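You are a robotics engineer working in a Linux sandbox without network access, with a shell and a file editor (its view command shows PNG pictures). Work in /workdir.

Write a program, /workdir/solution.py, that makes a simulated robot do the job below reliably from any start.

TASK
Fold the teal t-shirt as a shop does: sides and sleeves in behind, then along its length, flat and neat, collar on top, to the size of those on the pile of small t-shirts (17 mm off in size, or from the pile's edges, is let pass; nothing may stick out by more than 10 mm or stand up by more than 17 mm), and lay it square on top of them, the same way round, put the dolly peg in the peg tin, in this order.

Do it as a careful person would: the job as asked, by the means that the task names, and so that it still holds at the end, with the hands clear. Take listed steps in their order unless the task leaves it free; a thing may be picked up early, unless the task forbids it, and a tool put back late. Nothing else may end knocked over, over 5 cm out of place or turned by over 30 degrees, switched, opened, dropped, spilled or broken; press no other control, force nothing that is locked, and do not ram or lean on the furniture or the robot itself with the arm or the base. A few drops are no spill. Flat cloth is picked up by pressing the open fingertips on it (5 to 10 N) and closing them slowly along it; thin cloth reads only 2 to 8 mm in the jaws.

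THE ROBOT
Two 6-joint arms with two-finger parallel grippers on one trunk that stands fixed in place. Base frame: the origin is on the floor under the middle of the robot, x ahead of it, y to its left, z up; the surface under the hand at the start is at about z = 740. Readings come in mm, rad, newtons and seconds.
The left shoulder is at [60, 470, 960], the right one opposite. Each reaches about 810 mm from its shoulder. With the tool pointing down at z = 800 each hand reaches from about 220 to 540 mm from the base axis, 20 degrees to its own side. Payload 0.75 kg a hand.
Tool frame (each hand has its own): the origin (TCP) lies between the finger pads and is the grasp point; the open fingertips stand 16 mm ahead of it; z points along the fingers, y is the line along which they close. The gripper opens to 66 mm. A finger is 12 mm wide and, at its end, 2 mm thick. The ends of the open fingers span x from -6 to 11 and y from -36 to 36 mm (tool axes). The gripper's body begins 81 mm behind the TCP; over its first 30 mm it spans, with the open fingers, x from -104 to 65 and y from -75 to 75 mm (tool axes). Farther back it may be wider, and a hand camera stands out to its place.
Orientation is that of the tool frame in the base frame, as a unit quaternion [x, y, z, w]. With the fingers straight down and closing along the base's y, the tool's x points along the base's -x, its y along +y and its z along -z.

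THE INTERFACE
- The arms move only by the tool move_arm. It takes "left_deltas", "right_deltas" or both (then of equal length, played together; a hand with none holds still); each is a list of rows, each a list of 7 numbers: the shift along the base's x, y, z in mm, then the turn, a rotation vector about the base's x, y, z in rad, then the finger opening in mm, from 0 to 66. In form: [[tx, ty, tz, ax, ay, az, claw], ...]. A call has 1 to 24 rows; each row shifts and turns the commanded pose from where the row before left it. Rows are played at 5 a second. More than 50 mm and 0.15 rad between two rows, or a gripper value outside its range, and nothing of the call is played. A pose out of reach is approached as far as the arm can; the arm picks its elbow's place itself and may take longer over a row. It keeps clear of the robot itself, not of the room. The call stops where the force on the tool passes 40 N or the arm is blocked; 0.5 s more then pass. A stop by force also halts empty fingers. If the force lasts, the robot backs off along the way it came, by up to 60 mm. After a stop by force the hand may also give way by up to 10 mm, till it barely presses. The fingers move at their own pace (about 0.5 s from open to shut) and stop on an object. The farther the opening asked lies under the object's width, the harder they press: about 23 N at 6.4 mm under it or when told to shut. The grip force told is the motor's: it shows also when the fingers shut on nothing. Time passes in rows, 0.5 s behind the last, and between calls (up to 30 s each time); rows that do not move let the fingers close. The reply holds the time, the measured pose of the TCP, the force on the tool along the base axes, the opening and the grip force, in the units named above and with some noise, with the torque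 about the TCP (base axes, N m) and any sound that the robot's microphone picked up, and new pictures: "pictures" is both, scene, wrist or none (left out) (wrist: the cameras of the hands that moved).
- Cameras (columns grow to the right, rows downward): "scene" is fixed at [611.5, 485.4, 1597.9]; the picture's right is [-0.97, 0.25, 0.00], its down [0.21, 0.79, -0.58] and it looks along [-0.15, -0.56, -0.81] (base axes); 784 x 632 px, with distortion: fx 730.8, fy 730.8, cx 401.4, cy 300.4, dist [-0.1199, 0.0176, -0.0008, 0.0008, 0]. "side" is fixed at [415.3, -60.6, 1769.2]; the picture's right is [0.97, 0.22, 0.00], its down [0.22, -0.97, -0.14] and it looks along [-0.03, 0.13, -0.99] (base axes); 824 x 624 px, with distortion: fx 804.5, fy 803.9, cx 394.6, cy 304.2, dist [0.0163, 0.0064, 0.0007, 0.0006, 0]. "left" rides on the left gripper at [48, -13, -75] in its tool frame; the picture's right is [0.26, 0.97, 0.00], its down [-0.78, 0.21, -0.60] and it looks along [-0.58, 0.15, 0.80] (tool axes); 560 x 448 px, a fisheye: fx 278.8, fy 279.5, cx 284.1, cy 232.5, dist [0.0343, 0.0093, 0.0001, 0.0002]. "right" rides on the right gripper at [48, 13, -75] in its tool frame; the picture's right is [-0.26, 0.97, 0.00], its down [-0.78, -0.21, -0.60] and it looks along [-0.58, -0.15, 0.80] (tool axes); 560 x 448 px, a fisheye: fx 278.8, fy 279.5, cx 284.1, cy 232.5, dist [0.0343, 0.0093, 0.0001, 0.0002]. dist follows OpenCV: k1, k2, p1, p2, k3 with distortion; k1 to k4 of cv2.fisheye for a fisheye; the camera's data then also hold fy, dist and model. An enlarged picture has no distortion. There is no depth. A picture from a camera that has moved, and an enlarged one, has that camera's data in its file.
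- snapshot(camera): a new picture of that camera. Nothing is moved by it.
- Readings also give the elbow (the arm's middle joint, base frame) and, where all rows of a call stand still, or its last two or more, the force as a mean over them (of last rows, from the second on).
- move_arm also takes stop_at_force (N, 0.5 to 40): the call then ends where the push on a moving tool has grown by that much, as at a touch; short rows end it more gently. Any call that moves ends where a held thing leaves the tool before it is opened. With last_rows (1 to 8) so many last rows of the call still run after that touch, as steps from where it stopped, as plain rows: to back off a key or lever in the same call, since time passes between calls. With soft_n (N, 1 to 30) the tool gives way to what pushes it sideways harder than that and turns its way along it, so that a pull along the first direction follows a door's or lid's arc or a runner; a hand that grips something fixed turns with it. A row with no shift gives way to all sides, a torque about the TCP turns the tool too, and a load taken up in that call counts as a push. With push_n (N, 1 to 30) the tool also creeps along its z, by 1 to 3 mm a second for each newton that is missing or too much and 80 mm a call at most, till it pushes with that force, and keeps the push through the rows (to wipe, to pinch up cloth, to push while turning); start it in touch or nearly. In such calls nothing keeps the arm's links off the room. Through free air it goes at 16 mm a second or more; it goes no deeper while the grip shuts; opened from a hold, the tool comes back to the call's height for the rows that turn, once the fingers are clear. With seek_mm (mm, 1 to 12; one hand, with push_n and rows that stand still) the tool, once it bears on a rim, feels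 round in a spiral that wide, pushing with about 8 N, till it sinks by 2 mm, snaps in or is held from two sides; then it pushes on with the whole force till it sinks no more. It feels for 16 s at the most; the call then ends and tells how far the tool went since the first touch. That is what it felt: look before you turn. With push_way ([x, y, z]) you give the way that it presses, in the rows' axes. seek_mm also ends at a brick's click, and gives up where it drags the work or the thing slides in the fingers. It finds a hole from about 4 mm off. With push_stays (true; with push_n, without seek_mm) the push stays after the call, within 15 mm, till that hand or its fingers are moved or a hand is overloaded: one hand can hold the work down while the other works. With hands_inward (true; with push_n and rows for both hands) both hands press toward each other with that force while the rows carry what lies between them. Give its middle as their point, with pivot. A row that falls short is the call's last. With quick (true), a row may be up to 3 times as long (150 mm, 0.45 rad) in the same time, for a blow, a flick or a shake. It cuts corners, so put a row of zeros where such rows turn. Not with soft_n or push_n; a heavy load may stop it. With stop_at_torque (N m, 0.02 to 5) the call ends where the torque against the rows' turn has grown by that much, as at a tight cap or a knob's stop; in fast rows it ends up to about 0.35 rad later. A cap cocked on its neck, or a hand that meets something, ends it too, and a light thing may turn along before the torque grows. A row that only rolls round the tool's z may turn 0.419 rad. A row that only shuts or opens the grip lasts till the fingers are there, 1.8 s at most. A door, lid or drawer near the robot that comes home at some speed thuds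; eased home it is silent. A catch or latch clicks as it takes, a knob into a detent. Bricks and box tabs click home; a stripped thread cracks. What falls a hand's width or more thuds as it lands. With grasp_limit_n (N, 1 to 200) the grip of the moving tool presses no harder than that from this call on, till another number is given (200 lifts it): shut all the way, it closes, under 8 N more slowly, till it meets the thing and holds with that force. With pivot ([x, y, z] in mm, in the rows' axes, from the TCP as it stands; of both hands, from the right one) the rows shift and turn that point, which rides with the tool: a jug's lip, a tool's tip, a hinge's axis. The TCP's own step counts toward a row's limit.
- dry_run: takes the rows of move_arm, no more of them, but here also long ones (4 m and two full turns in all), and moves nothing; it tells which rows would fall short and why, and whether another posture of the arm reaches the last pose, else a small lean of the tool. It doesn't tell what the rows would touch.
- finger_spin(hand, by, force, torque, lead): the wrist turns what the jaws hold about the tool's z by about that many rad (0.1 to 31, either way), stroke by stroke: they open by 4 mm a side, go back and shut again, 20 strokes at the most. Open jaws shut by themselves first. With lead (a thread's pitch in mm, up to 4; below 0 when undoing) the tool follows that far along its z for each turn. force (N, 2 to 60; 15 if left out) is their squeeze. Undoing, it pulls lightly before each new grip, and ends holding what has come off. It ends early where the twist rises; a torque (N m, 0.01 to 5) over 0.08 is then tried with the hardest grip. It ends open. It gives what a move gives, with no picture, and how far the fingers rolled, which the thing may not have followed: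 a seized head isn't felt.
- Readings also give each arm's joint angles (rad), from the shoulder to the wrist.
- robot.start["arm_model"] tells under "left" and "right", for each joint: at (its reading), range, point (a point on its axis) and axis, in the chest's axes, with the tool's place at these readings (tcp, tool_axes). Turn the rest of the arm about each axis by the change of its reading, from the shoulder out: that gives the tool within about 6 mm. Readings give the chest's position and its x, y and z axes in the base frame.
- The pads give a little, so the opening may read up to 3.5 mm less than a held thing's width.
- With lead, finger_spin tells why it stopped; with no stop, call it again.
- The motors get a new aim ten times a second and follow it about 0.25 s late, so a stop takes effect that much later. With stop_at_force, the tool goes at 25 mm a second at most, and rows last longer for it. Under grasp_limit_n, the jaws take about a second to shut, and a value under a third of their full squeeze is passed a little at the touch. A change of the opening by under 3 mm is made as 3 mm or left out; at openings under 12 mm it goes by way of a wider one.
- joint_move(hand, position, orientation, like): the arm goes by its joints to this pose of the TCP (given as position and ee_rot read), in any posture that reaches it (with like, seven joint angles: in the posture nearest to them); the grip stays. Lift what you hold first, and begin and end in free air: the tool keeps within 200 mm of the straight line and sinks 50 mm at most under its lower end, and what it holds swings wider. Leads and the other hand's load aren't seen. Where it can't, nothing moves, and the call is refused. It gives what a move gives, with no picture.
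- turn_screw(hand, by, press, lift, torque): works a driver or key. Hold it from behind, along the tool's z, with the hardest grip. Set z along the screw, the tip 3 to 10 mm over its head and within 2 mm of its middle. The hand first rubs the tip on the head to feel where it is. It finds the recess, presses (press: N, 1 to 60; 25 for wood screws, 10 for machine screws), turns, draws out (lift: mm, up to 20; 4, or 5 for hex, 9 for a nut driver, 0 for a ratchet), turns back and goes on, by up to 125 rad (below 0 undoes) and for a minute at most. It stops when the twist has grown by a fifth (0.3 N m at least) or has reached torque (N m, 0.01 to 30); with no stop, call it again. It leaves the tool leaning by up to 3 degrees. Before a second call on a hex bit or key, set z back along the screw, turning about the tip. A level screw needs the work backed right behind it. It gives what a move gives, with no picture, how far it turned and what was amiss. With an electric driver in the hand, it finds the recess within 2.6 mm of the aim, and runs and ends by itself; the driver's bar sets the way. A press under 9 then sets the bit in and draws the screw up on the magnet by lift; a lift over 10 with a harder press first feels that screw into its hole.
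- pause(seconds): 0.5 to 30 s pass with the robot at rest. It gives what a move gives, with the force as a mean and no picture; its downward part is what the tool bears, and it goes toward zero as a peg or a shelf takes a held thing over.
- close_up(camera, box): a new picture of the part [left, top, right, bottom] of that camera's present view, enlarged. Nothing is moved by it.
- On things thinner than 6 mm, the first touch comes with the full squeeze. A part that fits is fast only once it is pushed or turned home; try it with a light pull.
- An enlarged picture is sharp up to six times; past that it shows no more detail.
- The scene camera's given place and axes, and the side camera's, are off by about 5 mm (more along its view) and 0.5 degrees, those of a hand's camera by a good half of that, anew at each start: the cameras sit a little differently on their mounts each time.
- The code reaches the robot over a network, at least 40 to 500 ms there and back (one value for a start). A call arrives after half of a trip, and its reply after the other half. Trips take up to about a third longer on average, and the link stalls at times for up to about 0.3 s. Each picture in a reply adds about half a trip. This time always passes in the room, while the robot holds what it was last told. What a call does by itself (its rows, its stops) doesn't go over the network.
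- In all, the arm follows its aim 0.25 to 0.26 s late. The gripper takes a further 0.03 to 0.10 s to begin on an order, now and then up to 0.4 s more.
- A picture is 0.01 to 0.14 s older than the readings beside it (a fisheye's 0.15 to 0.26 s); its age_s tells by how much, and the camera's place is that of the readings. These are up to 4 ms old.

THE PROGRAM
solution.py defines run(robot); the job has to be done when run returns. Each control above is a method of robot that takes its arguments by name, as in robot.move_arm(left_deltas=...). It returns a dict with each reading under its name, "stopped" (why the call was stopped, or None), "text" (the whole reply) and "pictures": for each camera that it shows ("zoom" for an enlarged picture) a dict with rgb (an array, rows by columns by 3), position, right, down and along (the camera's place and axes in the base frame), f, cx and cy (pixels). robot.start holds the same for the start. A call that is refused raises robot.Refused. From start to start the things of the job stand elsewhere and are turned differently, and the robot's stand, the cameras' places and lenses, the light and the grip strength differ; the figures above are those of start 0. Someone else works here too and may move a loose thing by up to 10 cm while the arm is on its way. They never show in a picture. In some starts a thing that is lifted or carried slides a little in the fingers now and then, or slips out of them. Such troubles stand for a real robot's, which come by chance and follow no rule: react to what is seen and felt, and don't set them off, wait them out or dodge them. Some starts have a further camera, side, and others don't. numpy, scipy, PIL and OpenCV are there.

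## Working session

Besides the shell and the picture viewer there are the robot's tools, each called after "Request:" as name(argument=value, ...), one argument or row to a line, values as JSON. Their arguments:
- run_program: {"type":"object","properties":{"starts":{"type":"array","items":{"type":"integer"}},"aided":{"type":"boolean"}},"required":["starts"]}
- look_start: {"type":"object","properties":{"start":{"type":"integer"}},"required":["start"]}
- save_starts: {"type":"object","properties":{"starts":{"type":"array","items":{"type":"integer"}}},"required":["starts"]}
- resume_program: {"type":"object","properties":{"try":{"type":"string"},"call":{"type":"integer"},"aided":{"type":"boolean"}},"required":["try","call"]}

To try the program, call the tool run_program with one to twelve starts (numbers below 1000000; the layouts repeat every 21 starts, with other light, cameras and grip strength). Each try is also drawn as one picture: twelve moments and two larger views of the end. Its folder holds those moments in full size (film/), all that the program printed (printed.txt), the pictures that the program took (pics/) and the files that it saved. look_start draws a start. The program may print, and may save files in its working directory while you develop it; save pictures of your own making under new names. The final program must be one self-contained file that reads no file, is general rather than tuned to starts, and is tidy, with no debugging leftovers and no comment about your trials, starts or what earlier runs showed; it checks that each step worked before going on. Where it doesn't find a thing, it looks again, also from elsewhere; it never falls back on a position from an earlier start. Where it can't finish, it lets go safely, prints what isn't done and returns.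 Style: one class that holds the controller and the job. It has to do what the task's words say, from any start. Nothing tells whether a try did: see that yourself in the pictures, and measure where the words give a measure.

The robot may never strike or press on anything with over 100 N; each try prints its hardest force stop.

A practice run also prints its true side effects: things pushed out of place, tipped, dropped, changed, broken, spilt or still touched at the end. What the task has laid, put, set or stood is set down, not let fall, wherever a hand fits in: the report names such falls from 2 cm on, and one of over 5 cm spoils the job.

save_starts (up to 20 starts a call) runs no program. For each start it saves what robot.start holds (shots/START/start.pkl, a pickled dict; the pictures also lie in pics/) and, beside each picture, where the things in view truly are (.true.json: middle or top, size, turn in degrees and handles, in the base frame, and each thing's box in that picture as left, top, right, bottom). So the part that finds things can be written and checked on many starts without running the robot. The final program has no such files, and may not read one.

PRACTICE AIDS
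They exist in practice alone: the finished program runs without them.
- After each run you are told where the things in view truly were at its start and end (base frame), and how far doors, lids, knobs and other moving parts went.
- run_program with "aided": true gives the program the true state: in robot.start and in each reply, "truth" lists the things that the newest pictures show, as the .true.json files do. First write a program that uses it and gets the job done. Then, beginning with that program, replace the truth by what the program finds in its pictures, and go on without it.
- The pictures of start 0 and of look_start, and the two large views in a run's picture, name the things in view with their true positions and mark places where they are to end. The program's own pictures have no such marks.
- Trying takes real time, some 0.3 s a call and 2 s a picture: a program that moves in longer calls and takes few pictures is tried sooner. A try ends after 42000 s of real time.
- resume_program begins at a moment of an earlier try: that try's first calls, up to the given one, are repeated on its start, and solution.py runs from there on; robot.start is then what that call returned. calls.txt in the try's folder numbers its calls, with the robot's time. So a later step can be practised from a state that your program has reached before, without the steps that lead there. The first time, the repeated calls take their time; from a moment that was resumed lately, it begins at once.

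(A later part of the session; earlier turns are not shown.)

```bash
cd /workdir && cat src/f_fold.py src/b_wshirt.py; cat /tmp/k.py; cat build.py tools/ed.py tools/crop.py tools/maps.py tools/off.py
```

```text
    # ---- Folding

    def fold_over(self, bites, crease, inward, landing):
        """Fold the cloth over by two bites, along the line through the point crease that is square to inward."""
        if not self.pinch(bites):
            return False
        tracks = {}
        for hand, bite in bites.items():
            radius = (crease - bite.mapped) @ inward
            tracks[hand] = [vec(*(bite.held + inward * radius * (1 - np.cos(a))),
                                self.ARCH * radius * np.sin(a) + landing[hand] * min(a / 1.5, 1))
                            for a in np.arange(1, 7) * np.pi / 6]
        if not self.lead(tracks, step=30):
            return False
        self.release({hand: self.STROKE * inward for hand in bites})
        return True

    def fold_side(self, at, hand, half_width, landing):
        """Fold the side and the sleeve at this hand over the back."""
        side, other = SIDE[hand], HANDS[hand == "left"]
        bites = {hand: self.edge_bite(at, side * 1.4, (180, 360)), other: self.edge_bite(at, side * 2.3, (-50, 60))}
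        return self.fold_over(bites, place(vec(0, side * half_width), at), -side * way(at[2] + np.pi / 2),
                              {hand: self.LOW + landing, other: self.LOW + 4})

    def fold_hem(self, fit):
        """Fold the hem up to just short of the collar's tips."""
        bites = {hand: self.edge_bite(fit.at, SIDE[hand] * 2.36, (-50, 60), depth=17, opening=44, thickness=18) for hand in HANDS}
        crease = place(vec((fit.low[0] + fit.high[0] - self.SHORT) / 2, 0), fit.at)
        return self.fold_over(bites, crease, way(fit.at[2]), {hand: self.LOW + 16 for hand in HANDS})

    def slide(self, at, goal):
        """Pull the folded shirt over the table to a place, by the corners of its fold."""
        bites = {hand: self.edge_bite(at, SIDE[hand] * 2.36, depth=15, opening=42, thickness=22) for hand in HANDS}
        if not self.pinch(bites):
            return False
        ends = {hand: place(unplace(bite.held, at), goal) for hand, bite in bites.items()}
        if not self.lead({h: [vec(*bites[h].held, 12), vec(*ends[h], 12)] for h in HANDS}, goal[2] - at[2], 30):
            return False
        self.release({hand: -self.STROKE * way(goal[2]) for hand in HANDS})
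        return True

    def checked(self, done, shape, at):
        """After a step, how the shirt lies against the shape that it should have now."""
        if not done:
            self.put_down()
        fit = lie(self.look_at_shirt(), shape, at)
        self.note("fold", fit)
        return fit

    def fold(self, at):
        """Fold the spread shirt and bring it near. Returns how it lies then, or None if a fold went wrong."""
        for hand, shape, landing in (("left", HALF_DONE, 6), ("right", STRIP, 14)):
            for _ in range(3):
                fit = self.checked(self.fold_side(at, hand, HALF_FOLDED + self.EXTRA, landing), shape, at)
                if max(fit.low[1] * SIDE[hand], fit.high[1] * SIDE[hand]) < 190:
                    break
            if fit.overlap < 0.75:
                return None
            at = fit.at
        folded = vec(*place(vec(fit.high[0] - 110, 0), at), at[2])
        strip = fit
        for _ in range(3):
            fit = self.checked(self.fold_hem(strip), FOLDED, folded)
            if fit.high[0] - fit.low[0] < 370:
                break
        goal = self.bench + vec(165, 80, 0)
        for _ in range(3):
            if fit.overlap < 0.65:
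                return None
            if norm(fit.at[:2] - goal[:2]) < 55:
                return fit
            done = self.slide(fit.at, goal)
            fit = self.checked(done, FOLDED, goal if done else fit.at)
        return None

    # ---- The pile

    def look_at_pile(self):
        """The pile's place, its x toward the collars: the end with the darker neckline."""
        at = self.locate("pile", "right")
        view, z = self.view("right"), PILE_TOP + (6 if self.loaded else -9)
        depth = depth_in(ndimage.binary_fill_holes(largest(from_above(view, view.masks.pile, z) > 0.5)))
        shade = from_above(view, view.masks.val, z)
        fits = [settle(depth, border(FOLDED), at + vec(0, 0, half)) for half in ((0,) if self.loaded else (0, np.pi))]
        self.things["pile"] = max(fits, key=lambda at: np.mean(
            sample(shade, place(NECKLINE - vec(18, 0), at)) - sample(shade, place(NECKLINE, at))))
        return self.things["pile"]

    def push(self, push, length):
        at, hand, poses = self.things["pile"][None], push.hand, []
        for done, back in [(0, 28), *((done, 0) for done in np.arange(0, length + 1, 20)), (length, 20)]:
            end = pushed(at, push, done)
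            tip = vec(*pushing_tips(end, push, back)[0], self.arms[hand].floor + 4)
            pose = push_pose(hand, tip, end[0, 2] + push.face, self.loaded, 0.3)
            poses += [] if pose is None else [pose]
        if poses and self.travel({hand: poses[0] + raised(105)}, 56):
            if self.move({hand: poses}, step=self.PUSH_STEP):
                self.things["pile"] = end[0]
            self.move({hand: [self.arms[hand].pose + raised(110)]})

    def push_pile(self, miss, there):
        """Push the pile toward the least miss, looking at it after each push, till it is there."""
        for _ in range(12):
            at = self.look_at_pile()
            self.note("pile", at)
            self.homes.setdefault("pile", at)
            if there(at):
                return True
            plan = plan_pushes(at, self.keep_out("pile"), self.room, miss, self.loaded)
            if not plan:
                break
            self.push(*plan[0])
        return False

    def fetch_pile(self):
        """Bring the pile to where both hands can lay the shirt on it."""
        if not self.push_pile(lambda places: 25 * laying_miss(places, 18) + 1.5 * norm(places[:, :2] - vec(395, -170)),
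                              lambda at: laying_miss(at[None])[0] == 0):
            raise Unfinished("the pile could not be brought within reach of both hands")

    def put_pile_back(self):
        home = self.homes["pile"]

        def off(places):
            return norm(places[..., :2] - home[:2]), abs(wrap(places[..., 2] - home[2]))

        def miss(places):
            return 14 * np.maximum(off(places)[0] - 8, 0) + 1400 * np.maximum(off(places)[1] - 0.08, 0)

        self.push_pile(miss, lambda at: np.all(np.less(off(at), (22, 0.2))))
        if not np.all(np.less(off(self.things["pile"]), (45, 0.45))):
            raise Unfinished("the pile could not be put back")

    def put_on_pile(self, fit):
        """Take the folded shirt by its shoulders and hem, let it hang, and lay it on the pile, front up."""
        pile = self.things["pile"]
        bites = {hand: self.edge_bite(fit.at, SIDE[hand] * 0.85, depth=self.BITE, opening=2 * self.BITE + 10, thickness=28)
                 for hand in HANDS}
        if not self.pinch(bites):
            return False
        middle, rest = (fit.low + fit.high) / 2, PILE_TOP - TABLE
        held = {hand: unplace(bite.held, fit.at) for hand, bite in bites.items()}
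        drop = np.mean([point[0] for point in held.values()]) - fit.low[0]
        if not self.lead({hand: [place(vec(x - back, y, z), fit.at) for back, z in ((0, 35), (0.6 * drop, 0.8 * drop), (0.6 * drop, drop + rest + 45))]
                          for hand, (x, y) in held.items()}, step=35):
            return False
        tracks = {}
        for hand, point in held.items():
            x, y = (point - middle) * vec(1, -1)
            tracks[hand] = [place(vec(x - back, y, rest + z), pile) for back, z in (
                (drop + self.BEYOND, drop + 45), (drop + self.BEYOND, drop - 5), (30, 36), (0, self.ON_PILE))]
        if not self.lead({hand: track[:1] for hand, track in tracks.items()}, wrap(pile[2] - fit.at[2] - np.pi), 35):
            return False
        self.peek()
        if not self.lead({hand: track[1:] for hand, track in tracks.items()}, step=22):
            return False
        self.peek()
        self.release({hand: self.LAST_STROKE * way(pile[2]) for hand in HANDS})
        return True

    def look_on_pile(self):
        """Map the shirt where it lies on the pile."""
        point = vec(*self.things["pile"][:2], PILE_TOP)
        views = [self.look_at("right", point, 340, aside) for aside in (0, 0.8, -0.8)]
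        self.cloth = cloth_map([view for view in views if view], PILE_TOP + 10)
        return self.cloth

    # ---- The job

    def choose_bench(self):
        """The place for the hem: between the arms, as near as the table and the trunk allow."""
        self.bench = next(at for at in (vec(x, 0, 0) for x in np.arange(268, 800, 4))
                          if sample(self.room, place([(0, 150), (0, -150)], at)).min() > 10)

# The shirt in its own frame: the origin in the middle of the hem, x toward the collar.
HALF_WIDTH, LENGTH, HALF_FOLDED = 156.0, 428.0, 91.0
SIDE_OUT = [(0, 0), (0, HALF_WIDTH), (245, HALF_WIDTH), (226, 182), (298, 234), (385, 135), (LENGTH, 48), (LENGTH - 9, 0)]
SIDE_IN = [(0, 0), (0, HALF_FOLDED), (406, HALF_FOLDED), (LENGTH, 48), (LENGTH - 9, 0)]
SHIRT, STRIP = mirrored(SIDE_OUT), mirrored(SIDE_IN)
HALF_DONE = np.vstack([SIDE_IN, SHIRT[len(SIDE_OUT):]])


def corners(cloth, radius=28):
    """The outline's convex corners, each with the way it points and how sharp it is (0 straight, 0.5 square)."""
    disc = np.array([r * way(a) for r in np.linspace(0.3, 1, 4) * radius for a in np.arange(24) * np.pi / 12])
    covered = sample(cloth.mask, cloth.outline[:, None] + disc)
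    sharp = 1 - 2 * covered.mean(1)
    peaks = np.flatnonzero((sharp == ndimage.maximum_filter1d(sharp, 21, mode="wrap")) & (sharp > 0.12))
    return [Bag(index=i, point=cloth.outline[i], out=-unit(covered[i] @ disc), sharp=sharp[i]) for i in peaks]


def edges(cloth):
    """The stretches of the outline from corner to corner, counterclockwise, the most like the hem first."""
    found = []
    for first, second in permutations(corners(cloth), 2):
        span = second.point - first.point
        line = np.roll(cloth.outline, -first.index, axis=0) - first.point
        end = (second.index - first.index) % len(line)
        bulge = abs(line[:end] @ left_of(unit(span))).max()
        steps = np.array([20, 45, 70])
        sides = np.vstack([line[-steps], line[(end + steps) % len(line)] - span])
        slants = wrap(bearing(sides) - bearing(span) - np.pi / 2)
        doubt = ((norm(span) - 303) / 28) ** 2 + (bulge / 24) ** 2 + np.log1p((slants / 0.45) ** 2).sum() / 1.5
        found.append(Bag(ends=(first, second), length=norm(span), bulge=bulge, doubt=doubt,
                         frame=vec(*(first.point + span / 2), bearing(span) + np.pi / 2)))
    return sorted(found, key=lambda edge: edge.doubt)


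def lie(cloth, shape, at):
    """How the cloth lies against a shape: the shape's place, their overlap, and the cloth's bounds in that frame."""
    at = settle(cloth.depth, border(shape), at)
    mask, local = draw(place(shape, at)), unplace(cloth.outline, at)
    return Bag(at=at, overlap=(mask & cloth.mask).sum() / (mask | cloth.mask).sum(), low=local.min(0), high=local.max(0))


# The pile is pushed with the open fingertips, on its folded end or a long side, along an arc that an axle
# ahead of its middle follows. A push: its way off the collar's, and where the fingertips are in that frame.
PUSHES = [Bag(hand=hand, face=face, tip=vec(-behind, -45 * np.sign(curve) * tight), axle=30 if tight else 65, curve=curve)
          for hand in HANDS for face, behind in ((0, 118), (np.pi / 2, 99), (-np.pi / 2, 99))
          for curve in (0, 1 / 450, -1 / 450, 1 / 240, -1 / 240, 1 / 160, -1 / 160, 1 / 130, -1 / 130)
          for tight in [abs(curve) > 1 / 150]]
# How the pushing hand may lean, forward and sideways. Upright, it would touch a shirt that lies on the pile.
LEANS = [vec(forward, aside) for forward in (0.3, 0.15, 0.03) for aside in (0, 0.2, -0.2)]


def pushed(places, push, length):
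    """Where the pile ends after a push of this length from each of the places."""
    start, bend = places[:, 2] + push.face, push.curve * length
    shift = push.axle * (way(start) - way(start + bend)) + length * np.sinc(bend / 2 / np.pi) * way(start + bend / 2)
    return places + np.c_[shift, np.full(len(places), bend)]


def pushing_tips(places, push, back=0.0):
    return place_all([push.tip - vec(back, 0)], places + vec(0, 0, push.face))[:, 0]


def push_pose(hand, tip, heading, loaded, bend):
    """A pose in reach with the fingertips at tip, side by side across a heading; or None."""
    home = outward(hand, tip)
    for lean in LEANS[:3] if loaded else LEANS:
        aside = bearing(lean)
        pose = vec(*tip, home + wrap(heading - home) + aside, norm(lean), aside) + raised(28 * abs(lean[1]))
        if reachable(hand, pose, bend):
            return pose
    return None


@cache
def push_reach(loaded):
    """Where a hand can push, by distance from its shoulder and by heading off the arm's own."""
    return np.array([[push_pose("right", SHOULDER["right"] + vec(reach, 0, TABLE - 952), heading, loaded, 0.45) is not None
                      for heading in np.arange(0, 3.2, 0.07)] for reach in range(0, 720, 8)])


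def plan_pushes(start, space, room, miss, loaded):
    """The cheapest pushes, each with its length, that bring the pile where miss is least.

    space and room tell each cell's distance from other things and from the table's edges.
    """
    rim = FOLDED[1::2] * 1.04
    free = np.float32(np.minimum(*(distance - min(least, sample(distance, place(rim, start)).min() - 8)
                                   for distance, least in ((room, -5), (space, 18)))))

    def possible(places, push):
        headings, tips = places[:, 2] + push.face, pushing_tips(places, push)
        index = [norm(tips - SHOULDER[push.hand][:2]) / 8, abs(wrap(headings - outward(push.hand, tips))) / 0.07]
        return (ndimage.map_coordinates(push_reach(loaded), index, order=0) & (tips[:, 0] > 275 + 20 * np.cos(headings))
                & (sample(free, place_all(rim, places)).min(1) > 0) & (sample(space, pushing_tips(places, push, 25)) > 55))

    places, costs, plans, seen = start[None], np.zeros(1), [[]], []
    best = Bag(cost=miss(places)[0], plan=[])
    for _ in range(6):
        grown = [np.zeros((0, 7))]
        for number, push in enumerate(PUSHES):
            alive = np.flatnonzero(possible(places, push))
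            setting = costs + 150 + 2 * np.maximum(norm(pushing_tips(places, push) - SHOULDER[push.hand][:2]) - 520, 0)
            for length in range(20, 281, 20):
                ends = pushed(places[alive], push, length)
                fine = possible(ends, push)
                alive = alive[fine]
                price = setting[alive] + length * (1 + 9000 * push.curve ** 2)
                grown.append(np.c_[ends[fine], price, alive, np.tile([number, length], (len(alive), 1))])
        grown = np.vstack(grown)
        totals = grown[:, 3] + miss(grown[:, :3])
        grown = grown[np.argsort(totals)]
        cells_met = np.c_[grown[:, :2] / 25, wrap(grown[:, 2]) / 0.17].round() @ (1e4, 1e2, 1)
        firsts = np.sort(np.unique(cells_met, return_index=True)[1])
        ways = [plans[int(parent)] + [(PUSHES[int(number)], length)] for parent, number, length in grown[firsts, 4:]]
        if ways and totals.min() < best.cost:
            best = Bag(cost=totals.min(), plan=ways[0])
        kept = np.flatnonzero(~np.isin(cells_met[firsts], seen) & (grown[firsts, 3] + 170 < best.cost))[:1500]
        if not len(kept):
            break
        seen = np.r_[seen, cells_met[firsts[kept]]]
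        places, costs, plans = grown[firsts[kept], :3], grown[firsts[kept], 3], [ways[i] for i in kept]
    return best.plan


def laying_miss(places, margin=0.0):
    """By how much both hands fall short of laying the folded shirt on the pile at each of these places."""
    miss = 200 * np.maximum(abs(wrap(places[:, 2] - np.pi)) - 1.1 + margin / 200, 0)
    for hand in HANDS:
        tips = place_all([(-115, -75 * SIDE[hand]), (80, -75 * SIDE[hand])], places)
        miss += np.maximum(norm(tips - SHOULDER[hand][:2]) - (745, 700) + margin, 0).sum(1)
        miss += np.maximum(280 + margin - tips[:, 1, 0], 0)
    return miss


import sys; sys.path.insert(0,'/workdir/tools')
from off import *
def show(h,p):
    q=arm_joints(h,*tool_frame(p)); print(h[0],np.round(p,2).tolist(),np.round(q,2).tolist(),reachable(h,p))
for h in HANDS:
    s=SIDE[h]; print('hem fold')
    for sh,(x,z,t) in zip(np.linspace(0,1,5),((285,768,1.0),(340,870,1.35),(470,910,1.45),(610,870,1.3),(665,770,1.0))):
        show(h,vec(x,s*60,z,-s*(np.pi/2+.65*np.cos(np.pi*sh)),t,s*(np.pi/2-np.pi*sh)))
    print('flip')
    for sh,(x,y,z,t) in zip((0,.25,.5,.5,.75,1),((590,80,768,1.0),(540,80,880,1.35),(450,80,1020,1.5),(495,-165,1020,1.5),(390,-165,910,1.4),(305,-165,815,1.2))):
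        show(h,vec(x,y+s*60,z,-s*(np.pi/2-.4*np.cos(np.pi*sh)),t,s*(-np.pi/2+np.pi*sh)))
import glob
open('/workdir/core.py','w').write(''.join(open(f).read() for f in sorted(glob.glob('/workdir/src/*.py'))))
def sub(f,a,b):
    s=open(f).read(); assert a in s,(f,a[:80]); open(f,'w').write(s.replace(a,b))
def between(f,a,b,new):
    s=open(f).read(); i=s.index(a); j=s.index(b,i) if b else len(s); open(f,'w').write(s[:i]+new+s[j:])
G='/workdir/src/a_geometry.py'; V='/workdir/src/b_vision.py'; S='/workdir/src/b_wshirt.py'; C='/workdir/src/c_control.py'; D='/workdir/src/d_things.py'; E='/workdir/src/e_cloth.py'; F='/workdir/src/f_fold.py'
from off import *
# crop.py out cols width  run:n:cam ...   crop about the teal blob
out,cols,w=sys.argv[1],int(sys.argv[2]),int(sys.argv[3]); ims=[];lab=[]
for f in sys.argv[4:]:
    im=cv2.imread(f); hsv=cv2.cvtColor(im,cv2.COLOR_BGR2HSV); m=largest((hsv[...,0]>78)&(hsv[...,0]<104)&(hsv[...,1]>80)&(hsv[...,2]>25))
    ys,xs=np.nonzero(m)
    if len(xs)>30:
        c=((xs.min()+xs.max())/2,(ys.min()+ys.max())/2); s=int(max(np.ptp(xs),np.ptp(ys))*1.35+30); im=cv2.getRectSubPix(im,(s,s),c)
    ims.append(cv2.resize(im,(w,w),interpolation=cv2.INTER_CUBIC)); lab.append(f.split('start')[-1][:-4])
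cv2.imwrite(out,mont(ims,cols,w,lab))
from off import *
# maps.py out cols width runs...
out,cols,w=sys.argv[1],int(sys.argv[2]),int(sys.argv[3]); ims=[]
lo,hi=(int(os.environ.get(k,d)) for k,d in(('LO',0),('HI',99))) if (os:=__import__('os')) else 0
for r in sys.argv[4:]:
    row=[]
    for f in sorted(glob.glob(r+'/m[0-9]*.pkl'))[lo:hi]:
        c=pickle.load(open(f,'rb')); im=c.top[:,:,::-1].copy()
        if os.environ.get('OUT'): cv2.polylines(im,[np.int32(cells(c.outline))],True,(0,0,255),1)
        y=c.centre[1] if abs(c.centre[1])>120 else 0; y=np.clip(y,-650,300)
        im=disp(im,(210,810,y-300,y+300)); im=cv2.resize(im,(w,w),interpolation=cv2.INTER_CUBIC)
        cv2.putText(im,f"{r.split('start')[-1]}:{c.n} {c.tag} {c.area/1000:.0f}k z{c.truth.get('top_z',740)-740:.0f}",(3,14),0,.45,(0,0,200),1); row.append(im)
    ims+=row+[np.zeros((w,w,3),np.uint8)]*(-len(row)%cols)
cv2.imwrite(out,mont(ims,cols,w))
import sys; sys.path.insert(0,'/workdir'); sys.path.insert(0,'/workdir/tools')
import build
from core import *
import pickle, glob, time
from mont import mont
np.set_printoptions(precision=1,suppress=True,linewidth=200)
def replay(run,cls=ShirtFolder):
    """yields (folder, entry, name, picture)"""
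    log=pickle.load(open(run+'/log.pkl','rb')); F=cls(Bag(start=log[0])); F.truth={}; F.log=log
    for e in log:
        if 'left_position' in e: F.reply=e
        for t in e.get('truth',[]) or []: F.truth[t['name']]={**F.truth.get(t['name'],{}),**t}
        for n,p in e['pics'].items():
            p=dict(p); p['rgb']=cv2.imread(run+'/'+p['file'])[:,:,::-1].copy(); yield F,e,n,p
def disp(top,box=None):
    "grid image -> x up, y left"
    if box: (c0,r0),(c1,r1)=np.int32(cells([[box[0],box[2]],[box[1],box[3]]])); top=top[r0:r1,c0:c1]
    return np.ascontiguousarray(np.uint8(np.clip(top[::-1,::-1],0,255)))
```

```bash
cd /workdir && cat src/b_vision.py; cat tools/dry.py tools/fake.py
```

```text
def project(view, points):
    """Pixels of points in a view; far outside the picture where the camera cannot see them."""
    p = (points - view.position) @ view.axes
    r = np.hypot(p[..., 0], p[..., 1]) + 1e-9
    k = view.dist
    if view.fisheye:
        t = np.arctan2(r, p[..., 2])
        flat = p[..., :2] * (t * (1 + t * t * (k[0] + t * t * (k[1] + t * t * (k[2] + t * t * k[3])))) / r)[..., None]
        hidden = t > 2.0
    else:
        flat = p[..., :2] / np.maximum(p[..., 2:], 1e-3)
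        x, y = flat[..., 0], flat[..., 1]
        s = np.minimum(x * x + y * y, 2.0)
        flat = flat * (1 + s * (k[0] + s * (k[1] + s * k[4])))[..., None] + np.stack(
            [2 * k[2] * x * y + k[3] * (s + 2 * x * x), k[2] * (s + 2 * y * y) + 2 * k[3] * x * y], -1)
        hidden = s > 1.5
    return np.where(hidden[..., None], -1e4, flat * view.focal + view.centre)


def ground(view, pixels, z):
    """Where the rays through some pixels meet the height z."""
    m = (np.asarray(pixels, float).reshape(-1, 1, 2) - view.centre) / view.focal
    undo = cv2.fisheye.undistortPoints if view.fisheye else cv2.undistortPoints
    rays = np.c_[undo(m, np.eye(3), view.dist)[:, 0], np.ones(len(m))] @ view.axes.T
    return (view.position + rays * ((z - view.position[2]) / np.minimum(rays[:, 2], -1e-3))[:, None])[:, :2]


def from_above(view, image, z, grid=GRID):
    """An image of a view, drawn on the grid at the height z."""
    uv = project(view, np.dstack([grid, np.full(grid.shape[:2], z)])).astype(np.float32)
    return cv2.remap(image.astype(np.float32), uv[..., 0], uv[..., 1], cv2.INTER_LINEAR)


def cells(points):
    """Grid (column, row) of table points."""
    return ((np.asarray(points)[..., :2] - GRID[0, 0]) / CELL)[..., ::-1]


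def sample(image, points):
    at = np.moveaxis(cells(points)[..., ::-1], -1, 0)
    return ndimage.map_coordinates(np.asarray(image, np.float32), at, order=1, mode="nearest")


def draw(polygon):
    mask = np.zeros(GRID.shape[:2], np.uint8)
    return cv2.fillPoly(mask, [np.int32(cells(polygon) * 16)], 1, shift=4) > 0


def depth_in(mask):
    """Distance to the mask's border, positive inside."""
    inside, outside = (cv2.distanceTransform(np.uint8(m), cv2.DIST_L2, 5) for m in (mask, ~mask))
    return CELL * np.where(mask, inside - 0.5, 0.5 - outside)


def largest(mask):
    count, labels, stats, _ = cv2.connectedComponentsWithStats(np.uint8(mask), connectivity=4)
    return labels == 1 + stats[1:, cv2.CC_STAT_AREA].argmax() if count > 1 else mask


def outline(mask):
    """The border of a mask as table points, counterclockwise, one for each cell's length."""
    line = max(cv2.findContours(np.uint8(mask), cv2.RETR_EXTERNAL, cv2.CHAIN_APPROX_NONE)[0], key=len)[:, 0]
    line = ndimage.gaussian_filter1d(line[:, ::-1] * CELL + GRID[0, 0], 1.0, axis=0, mode="wrap")
    line = line if cv2.contourArea(np.float32(line), True) > 0 else line[::-1]
    run = np.r_[0, np.cumsum(norm(np.diff(line, axis=0)))]
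    return np.stack([np.interp(np.arange(0, run[-1], CELL), run, c) for c in line.T], -1)


def border(polygon):
    ends = zip(polygon, np.roll(polygon, -1, axis=0))
    return np.vstack([np.linspace(a, b, int(norm(b - a) / 6), endpoint=False) for a, b in ends])


def settle(depth, points, at):
    """The place near at where the points lie best on a mask's border, given the depth in that mask."""
    return least_squares(lambda at: sample(depth, place(points, at)), at, loss="soft_l1", f_scale=2,
                         x_scale=(1, 1, 0.01), max_nfev=60).x


def colour_masks(rgb, white):
    """Which pixels show what, by their colour against the table's."""
    light = cv2.GaussianBlur(rgb, (0, 0), 0.7).astype(np.float32) / np.float32(white)
    hue, sat, val = cv2.split(cv2.cvtColor(light, cv2.COLOR_RGB2HSV))
    level = np.percentile(val, 97)
    return Bag(
        teal=(hue > 150) & (hue < 215) & (sat > 0.27) & (val > 0.04 * level),
        tin=((hue < 14) | (hue > 340)) & (sat > 0.42) & (val > 0.1 * level),
        pile=(hue > 14) & (hue < 34) & (sat > 0.45) & (val > 0.25 * level),
        peg=(hue > 22) & (hue < 52) & (sat > 0.2) & (val > 0.3 * level),
        duck=(hue > 38) & (hue < 75) & (sat > 0.35) & (val > 0.25 * level),
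        table=(sat < 0.16) & (val > 0.62 * level),
        dark=(sat < 0.45) & (val < 0.3 * level), val=val / level)


def mirrored(half):
    """A whole outline from its left half."""
    half = np.array(half, float)
    return np.vstack([half, half[::-1] * vec(1, -1)])


def rounded_box(length, width, radius, heights):
    ring = [vec(length / 2 - radius, width / 2 - radius) * np.sign(way(a)) + radius * way(a)
            for a in np.arange(0.01, 6.28, np.pi / 8)]
    return np.array([[*p, TABLE + z] for z in heights for p in ring])


# The solid things: points on their skin (long side along x), and the height of their middle.
PILE_TOP = TABLE + 62
FOLDED = mirrored([(97, 0), (101, 32), (108, 50), (89, 89), (-10, 89), (-98, 83), (-106, 72), (-109, 0)])
NECKLINE = vec(100, 0) - vec(57, 55) * way(np.linspace(-1.1, 1.1, 15))
THINGS = {
    "tin": Bag(skin=np.vstack([rounded_box(149, 99, 19, (6, 49)), rounded_box(140, 90, 15, (1,))]), z=TABLE + 25),
    "peg": Bag(skin=np.vstack([rounded_box(107, 15, 6, (7,)), rounded_box(100, 8, 3, (1, 14))]), z=TABLE + 7),
    "pile": Bag(skin=np.array([[*p, z] for p in FOLDED for z in (PILE_TOP - 11, PILE_TOP - 4)]), z=PILE_TOP - 8)}
SPOKES = np.array([way(a) for a in np.arange(6) * np.pi / 6])


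def extent(pixels):
    """Middle and half width of a blob along each spoke."""
    along = pixels @ SPOKES.T
    return np.array([along.max(0) + along.min(0), along.max(0) - along.min(0)]) / 2


def sightings(view, name):
    """The blobs of a view that could be the thing, each with its rough place and whether it is wholly seen."""
    thing, found = THINGS[name], []
    count, labels, stats, _ = cv2.connectedComponentsWithStats(np.uint8(getattr(view.masks, name)))
    for label in 1 + np.flatnonzero(stats[1:, cv2.CC_STAT_AREA] > 40):
        blob = np.uint8(labels == label)
        ring = cv2.dilate(blob, np.ones((7, 7))) > blob
        hull = cv2.convexHull(cv2.findNonZero(blob))[:, 0].astype(float)
        spots = ground(view, hull, thing.z)
        if spots[:, 0].min() < 120 or abs(spots).max() > 960 or blob.sum() < 0.45 * cv2.contourArea(np.float32(hull)):
            continue
        centre = vec(*cv2.minAreaRect(np.float32(spots))[0])
        seen = extent(hull) + [[0], [0.5]]
        turns = np.arange(0, 2 * np.pi if name == "pile" else np.pi, 0.05)
        misfit = [abs(extent(project(view, place(thing.skin, vec(*centre, a))))[1] - seen[1]).mean() for a in turns]
        whole = view.free[ring].all() and view.masks.dark[ring].mean() < 0.3
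        if min(misfit) < 1 + (0.13 if whole or name == "peg" else 0.3) * seen[1].mean():
            found.append(Bag(view=view, seen=seen, whole=whole, at=vec(*centre, turns[np.argmin(misfit)])))
    return found


def sighting_error(sighting, name, at):
    model = extent(project(sighting.view, place(THINGS[name].skin, at)))
    return ((model - sighting.seen) * [[0.6], [0.25]]).ravel()


def agreeing(found, within):
    """The biggest group of sightings that tell the same place."""
    groups = [[b for b in found if norm(a.at[:2] - b.at[:2]) < within] for a in found]
    return max(groups, key=lambda g: len({id(s.view) for s in g}), default=[])


def sharpness(view):
    """How well a view shows each cell of the table: better from near and from straight above."""
    ray = np.dstack([GRID, np.full(GRID.shape[:2], TABLE)]) - view.position
    return ray[..., 2] ** 2 / (ray * ray).sum(-1) ** 2


def table_room(views, used):
    """Each cell's distance from the table's edges: long straight steps in brightness around the used cells."""
    inside = GRID[used].mean(0)
    slope, total = 0, 1e-12
    for view in views:
        m = view.masks
        plain = view.free & (cv2.dilate(np.uint8(m.teal | m.tin | m.duck), np.ones((5, 5))) == 0)
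        weight = cv2.erode(np.uint8(from_above(view, plain, TABLE) > 0.99), np.ones((9, 9))) * sharpness(view)
        shade = cv2.GaussianBlur(np.log(from_above(view, m.val, TABLE) + 0.15), (0, 0), 1.5)
        slope = slope + np.dstack(np.gradient(shade)) * weight[..., None]
        total = total + weight
    slope = slope / total[..., None]
    steep = (norm(slope) > 0.006) & (GRID[..., 0] > 200)
    points, slope = GRID[steep] - inside, slope[steep]

    def edge(angle):
        square = -slope @ way(angle) > 0.9 * norm(slope)
        reach = np.int32(np.clip(points[square] @ way(angle) / CELL, 0, 599))
        length = CELL * np.bincount(reach, np.minimum(norm(slope[square]) / 0.015, 1), 600)
        length[:int(((GRID[used] - inside) @ way(angle)).max() / CELL) - 10] = 0
        strong = np.flatnonzero(length > max(260, 0.5 * length.max()))
        return length.max(), (strong[0] + length[strong[0]:strong[0] + 8].argmax()) * CELL if len(strong) else 2000

    skew = max(np.radians(np.arange(-60, 60, 0.7)), key=lambda a: edge(a + np.pi)[0] + edge(a + np.pi / 2)[0])
    rooms = [edge(skew + a)[1] - (GRID - inside) @ way(skew + a) for a in np.arange(4) * np.pi / 2]
    return np.minimum(np.min(rooms, axis=0), GRID[..., 0] - 200)


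def cloth_map(views, z=TABLE + 4):
    """The shirt from above: the cells that every view which sees them shows as cloth."""
    cloth, seen = np.ones(GRID.shape[:2], np.float32), np.zeros(GRID.shape[:2], bool)
    duck = np.zeros(GRID.shape[:2], np.float32)
    for view in views:
        m = view.masks
        teal = m.teal & view.free
        whole = ndimage.binary_fill_holes(teal)
        count, labels = cv2.connectedComponents(np.uint8(m.duck & view.free))
        for label in np.unique(labels[cv2.dilate(np.uint8(teal), np.ones((5, 5))) > 0])[1:]:
            blob = np.uint8(labels == label)
            if teal[cv2.dilate(blob, np.ones((7, 7))) > cv2.dilate(blob, np.ones((3, 3)))].mean() > 0.4:
                whole |= cv2.dilate(blob, np.ones((3, 3))) > 0
        whole = ndimage.binary_fill_holes(whole)
        sees = from_above(view, view.free & (whole | ~m.dark), z) > 0.99
        cloth = np.where(sees, np.minimum(cloth, from_above(view, cv2.GaussianBlur(np.float32(whole), (0, 0), 0.6), z)), cloth)
        duck = np.maximum(duck, from_above(view, m.duck & whole, z))
        seen |= sees
    mask = largest(cv2.morphologyEx(np.uint8(seen & (cloth > 0.5)), cv2.MORPH_OPEN, np.ones((3, 3))) > 0)
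    area = mask.sum() * CELL ** 2
    if area < 6000:
        return None
    mask = ndimage.binary_fill_holes(mask)
    rim = cv2.dilate(np.uint8(mask), np.ones((5, 5))) > mask
    return Bag(mask=mask, area=area, centre=GRID[mask].mean(0), outline=outline(mask), depth=depth_in(mask),
               duck=GRID[mask & (duck > 0.5)], hidden=1 - seen[rim].mean(), views=views)


from fake import *
import solution
L=pickle.load(open('layouts.pkl','rb')); st=pickle.load(open('shots/0/start.pkl','rb'))
def cloth_of(poly):
    m=draw(poly); return Bag(mask=m,area=m.sum()*4,centre=GRID[m].mean(0),outline=outline(m),depth=depth_in(m),duck=np.zeros((0,2)),hidden=0,views=[])
ks=[int(a) for a in sys.argv[1:]] or list(L)
os.makedirs('/tmp/fk',exist_ok=True); os.chdir('/tmp/fk'); open('out.txt','w')
class Y(solution.X):
    def survey(s): s.room=s.L.room; s.things=dict(s.L.things); s.cloth=s.w=s.L.cloth; s.w.depth=depth_in(s.w.mask)
    def locate(s,n,h=None): s.look_at(h or s.nearer_hand(s.things[n]),vec(*s.things[n][:2],TABLE),230); return s.things[n]
    def view(s,n,p=None): return None
    def note(s,t,f): dev.say('NOTE',t,f)
    def edge_shift(s,v,b): return vec(0,0)
    def look_at_shirt(s): s.look_from({h:s.own(h,ACROSS) for h in HANDS}); s.cloth=s.w; return s.w
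    def look_at_pile(s): return s.locate('pile','right')
    def look_on_pile(s): return cloth_of(place(FOLDED,s.things['pile']))
    def gap(s,h): return 12 if s.name=='peg' and s.arms[h].grip==0 else super().gap(h)
    name=None
    def carry(s,n,g,r=0):
        s.name=n; ok=super().carry(n,g,r); s.name=None; s.inn=r>0; return ok
    inn=False
    def peg_in_tin(s): return s.inn
    def rec(s,n,ok,w=None):
        s.line.append(f"{n}{'' if ok else ' FAIL'}@{s.robot.r.t:.0f}")
        if w is not None: s.w=cloth_of(w)
        return ok
    def drag(s,h,b,g): return s.rec('drag',super().drag(h,b,g),s.w.outline+(g-b.point)*.9)
    def lay(s,b,e,f,t):
        s.k+=1; ok=super().lay(b,e,f,t)
        return s.rec('lay',ok,place(SHIRT*vec(1,.97),s.bench+(vec(60,30,.7) if s.k==1 else vec(8,5,.02))))
    def pull_sleeves(s,f): return s.rec('pull',super().pull_sleeves(f))
    def fold_side(s,at,h,*a): return s.rec('side',super().fold_side(at,h,*a),place(HALF_DONE if h=='left' else STRIP,at))
    def fold_hem(s,f): return s.rec('hem',super().fold_hem(f),place(FOLDED+vec(320,0),f.at))
    def slide(s,at,g): return s.rec('slide',super().slide(at,g),place(FOLDED,g))
    def put_on_pile(s,f): return s.rec('onpile',super().put_on_pile(f))
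    def push(s,p,l): super().push(p,l); s.rec('push',True)
for k in ks:
    def job(F):
        F.L=L[k]; F.line=[]; F.k=0; t=time.time(); dev.say('LAYOUT',k)
        try: solution.job(F)
        finally: print(k,f'{time.time()-t:.0f}s',' '.join(F.line),'end',round(F.robot.r.t),flush=True)
    dev.launch(Fake(st),Y,job)
"""dry test of a job against a fake robot that follows its commands and replays pictures"""
from off import *
import dev,os
class Fake:
    class Refused(Exception): pass
    def __init__(s,start): 
        s.start=start; s.state={k:v for k,v in start.items() if k!='pictures'}; s.t=0
        s.cmd={h:[vec(*start[h+'_position']),Rotation.from_quat(start[h+'_ee_rot']).as_matrix()] for h in HANDS}
    def move_arm(s,**kw):
        for h in HANDS:
            R=kw.get(h+'_deltas')
            if R is None: continue
            assert 1<=len(R)<=24
            for r in R:
                assert norm(r[:3])<=50 and norm(r[3:6])<=.15 and 0<=r[6]<=66,r
                s.cmd[h]=[s.cmd[h][0]+r[:3],Rotation.from_rotvec(r[3:6]).as_matrix()@s.cmd[h][1]]
            q=arm_joints(h,*s.cmd[h]); p,A=arm_chain(h,q-joint_lag(h,q,np.zeros(6)))[:2]
            under=max(745-p[2]-16*A[2,2],0); p=p+vec(0,0,under)
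            s.state.update({h+'_position':list(p),h+'_ee_rot':list(Rotation.from_matrix(A).as_quat()),h+'_finger_gap':max(R[-1][6],3),h+'_wrist_force':[0,0,3+under*1.2]}); n=len(R)
        s.t+=n*.2+.5; s.state.update(time_s=round(s.t,1),stopped=None,text='')
        return dict(s.state)
    def snapshot(s,camera): return {'pictures':{camera:s.start['pictures'][camera]}}
```

```bash
cd /workdir && ls runs/015_start22 | head -100 | tr '\n' ' '; grep -n "==\|FIT\|PILE" runs/015_start22/out.txt | cut -c1-260; rm -f a.png; PYTHONPATH=tools python tools/maps.py a.png 4 400 runs/015_start22
```

```text
calls.txt film film.png log.pkl m051.pkl m087.pkl m108.pkl m129.pkl m142.pkl m155.pkl m168.pkl m184.pkl m198.pkl m249.pkl m266.pkl out.txt p000_left.jpg p000_right.jpg p000_scene.jpg p000_side.jpg p002_scene.jpg p003_side.jpg p005_left.jpg p006_right.jpg p008_left.jpg p009_right.jpg p012_left.jpg p013_right.jpg p016_left.jpg p018_left.jpg p020_right.jpg p022_right.jpg p024_right.jpg p026_right.jpg p028_right.jpg p030_right.jpg p037_right.jpg p039_right.jpg p046_right.jpg p048_left.jpg p049_right.jpg p050_scene.jpg p051_side.jpg p054_right.jpg p062_left.jpg p063_right.jpg p064_scene.jpg p065_side.jpg p068_left.jpg p069_right.jpg p084_left.jpg p085_right.jpg p086_scene.jpg p087_side.jpg p090_left.jpg p091_right.jpg p105_left.jpg p106_right.jpg p107_scene.jpg p108_side.jpg p110_left.jpg p111_right.jpg p126_left.jpg p127_right.jpg p128_scene.jpg p129_side.jpg p131_left.jpg p132_right.jpg p139_left.jpg p140_right.jpg p141_scene.jpg p142_side.jpg p144_left.jpg p145_right.jpg p152_left.jpg p153_right.jpg p154_scene.jpg p155_side.jpg p157_right.jpg p158_left.jpg p165_left.jpg p166_right.jpg p167_scene.jpg p168_side.jpg p173_left.jpg p174_right.jpg p181_left.jpg p182_right.jpg p183_scene.jpg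 p184_side.jpg p187_left.jpg p188_right.jpg p195_left.jpg p196_right.jpg p197_scene.jpg p198_side.jpg p200_right.jpg p202_right.jpg p203_right.jpg p210_right.jpg 30:==  spread n=51 area=33744 hid=0.02 duck=0 [[414.0, -366.0, 741.0], [379.0, -309.0, 741.0], [357.0, -274.0, 745.0], [464.0, -432.0, 741.0]] [394.0, -246.0, 741.0] 0.24 813.0
31:FIT spread [ 296.7 -178.5] -63 0.239 [  72.3 -105.3] [337.5  87.8]
58:==  spread n=87 area=74108 hid=0.00 duck=0 [[416.0, -147.0, 770.0], [552.0, -111.0, 744.0], [432.0, 203.0, 744.0], [447.0, -85.0, 756.0]] [308.0, 136.0, 758.0] 0.53 788.0
59:FIT spread [178.3  15.3] -6 0.464 [  75.4 -189.9] [387.7 207.9]
76:==  spread n=108 area=119472 hid=0.00 duck=0 [[555.0, -237.0, 742.0], [274.0, -198.0, 751.0], [318.0, 28.0, 778.0], [676.0, -7.0, 746.0]] [476.0, 154.0, 742.0] 0.82 782.0
77:FIT spread [247.7 -73.4] 5 0.712 [   1.6 -192.8] [429.8 223.4]
94:==  spread n=129 area=133852 hid=0.00 duck=0 [[253.0, -124.0, 742.0], [266.0, 153.0, 754.0], [601.0, 229.0, 750.0], [571.0, -157.0, 741.0]] [673.0, -1.0, 748.0] 0.91 767.0
95:FIT spread [257.9  14.2] -2 0.927 [  -1.9 -198.8] [423.1 228.3]
103:==  spread n=142 area=138148 hid=0.00 duck=0 [[269.0, -143.0, 742.0], [292.0, 135.0, 753.0], [615.0, 218.0, 749.0], [580.0, -205.0, 741.0]] [687.0, -29.0, 742.0] 0.95 765.0
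104:FIT spread [278.4  -1.7] -4 0.940 [  -1.5 -216.8] [419.6 243.8]
112:==  fold n=155 area=100408 hid=0.00 duck=0 [[262.0, -133.0, 742.0], [287.0, 9.0, 769.0], [580.0, -39.0, 780.0], [572.0, -197.0, 741.0]] [684.0, -13.0, 742.0] 0.68 780.0
113:FIT fold [265.   -8.7] -1 0.909 [  -0.5 -208.4] [427.7  89.2]
121:==  fold n=168 area=64856 hid=0.00 duck=0 [[262.0, -55.0, 750.0], [282.0, 8.0, 763.0], [589.0, -88.0, 758.0], [576.0, -35.0, 753.0]] [681.0, -26.0, 742.0] 0.45 781.0
122:FIT fold [260. -18.] -1 0.838 [ -2.6 -81.5] [427.2  79.9]
133:==  fold n=184 area=33392 hid=0.00 duck=0 [[677.0, -83.0, 770.0], [625.0, -34.0, 764.0], [586.0, -88.0, 752.0], [572.0, -35.0, 753.0]] [679.0, -27.0, 742.0] 0.25 787.0
134:FIT fold [581.7 -27.3] -4 0.901 [-104.7  -87.1] [103.9  86.1]
143:==  fold n=198 area=35460 hid=0.00 duck=0 [[524.0, -6.0, 775.0], [486.0, 60.0, 762.0], [443.0, 6.0, 751.0], [433.0, 59.0, 753.0]] [541.0, 62.0, 742.0] 0.26 783.0
144:FIT fold [437.8  66.7] -6 0.929 [-110.   -94.6] [108.1  88.4]
147:PILE [ 368.4 -686.5] -5 [([374.0, -682.0], -5), ([385.0, -688.0], -4), ([379.0, -684.0], -6)]
158:PILE [ 335.  -544.3] 66 [([337.0, -539.0], 66), ([341.0, -533.0], 67), ([337.0, -540.0], 63)]
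167:PILE [ 323.5 -370.3] 157 [([323.0, -368.0], 157), ([319.0, -365.0], 156), ([325.0, -370.0], 153)]
178:PILE [ 364.8 -192.9] -178 [([364.0, -191.0], -178), ([353.0, -194.0], -178), ([361.0, -194.0], 179)]
180:==  fold n=249 area=35388 hid=0.00 duck=0 [[524.0, -6.0, 775.0], [486.0, 60.0, 762.0], [443.0, 6.0, 751.0], [433.0, 59.0, 753.0]] [541.0, 62.0, 742.0] 0.26 783.0
181:FIT fold [437.8  67. ] -6 0.929 [-109.8  -94.9] [107.1  88. ]
192:==  onpile n=266 area=31864 hid=0.00 duck=1178 [[249.0, -228.0, 831.0], [308.0, -202.0, 809.0], [330.0, -258.0, 820.0], [352.0, -216.0, 825.0]] [299.0, -186.0, 830.0] 0.23 863.0
193:FIT onpile [ 343.7 -208. ] 536 0.841 [-94.2 -90.4] [99.5 95.1]
196:PILE [ 344.5 -204.3] 173 [([364.0, -191.0], -178), ([353.0, -194.0], -178), ([361.0, -194.0], 179)]
203:PILE [ 352.1 -179.8] -173 [([366.0, -167.0], -169), ([356.0, -176.0], -170), ([362.0, -177.0], -173)]
213:PILE [ 488.5 -370.6] -108 [([482.0, -357.0], -101), ([470.0, -363.0], -101), ([472.0, -356.0], -103)]
220:PILE [ 497.3 -613.2] -54 [([474.0, -598.0], -49), ([472.0, -604.0], -49), ([468.0, -601.0], -51)]
230:PILE [ 397.8 -715.1] 4 [([384.0, -720.0], 6), ([398.0, -713.0], 3), ([392.0, -714.0], 0)]
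238:PILE [ 394.8 -696.6] -4 [([380.0, -700.0], 0), ([393.0, -703.0], 0), ([390.0, -703.0], -2)]Traceback (most recent call last):
  File "/workdir/tools/maps.py", line 1, in <module>
    from off import *
  File "/workdir/tools/off.py", line 3, in <module>
    from core import *
  File "/workdir/core.py", line 12, in <module>
    import cv2
ModuleNotFoundError: No module named 'cv2'
```

View /workdir/a.png

```text
The path /workdir/a.png does not exist. Please provide a valid path.
```

```bash
cd /workdir && rm -f a.png; python tools/maps.py a.png 4 400 runs/015_start22; ls runs/015_start22/film
```

```text
00_0s.png
01_38s.png
02_76s.png
03_111s.png
04_157s.png
05_206s.png
06_260s.png
07_331s.png
08_424s.png
09_489s.png
10_573s.png
11_653s.png
```

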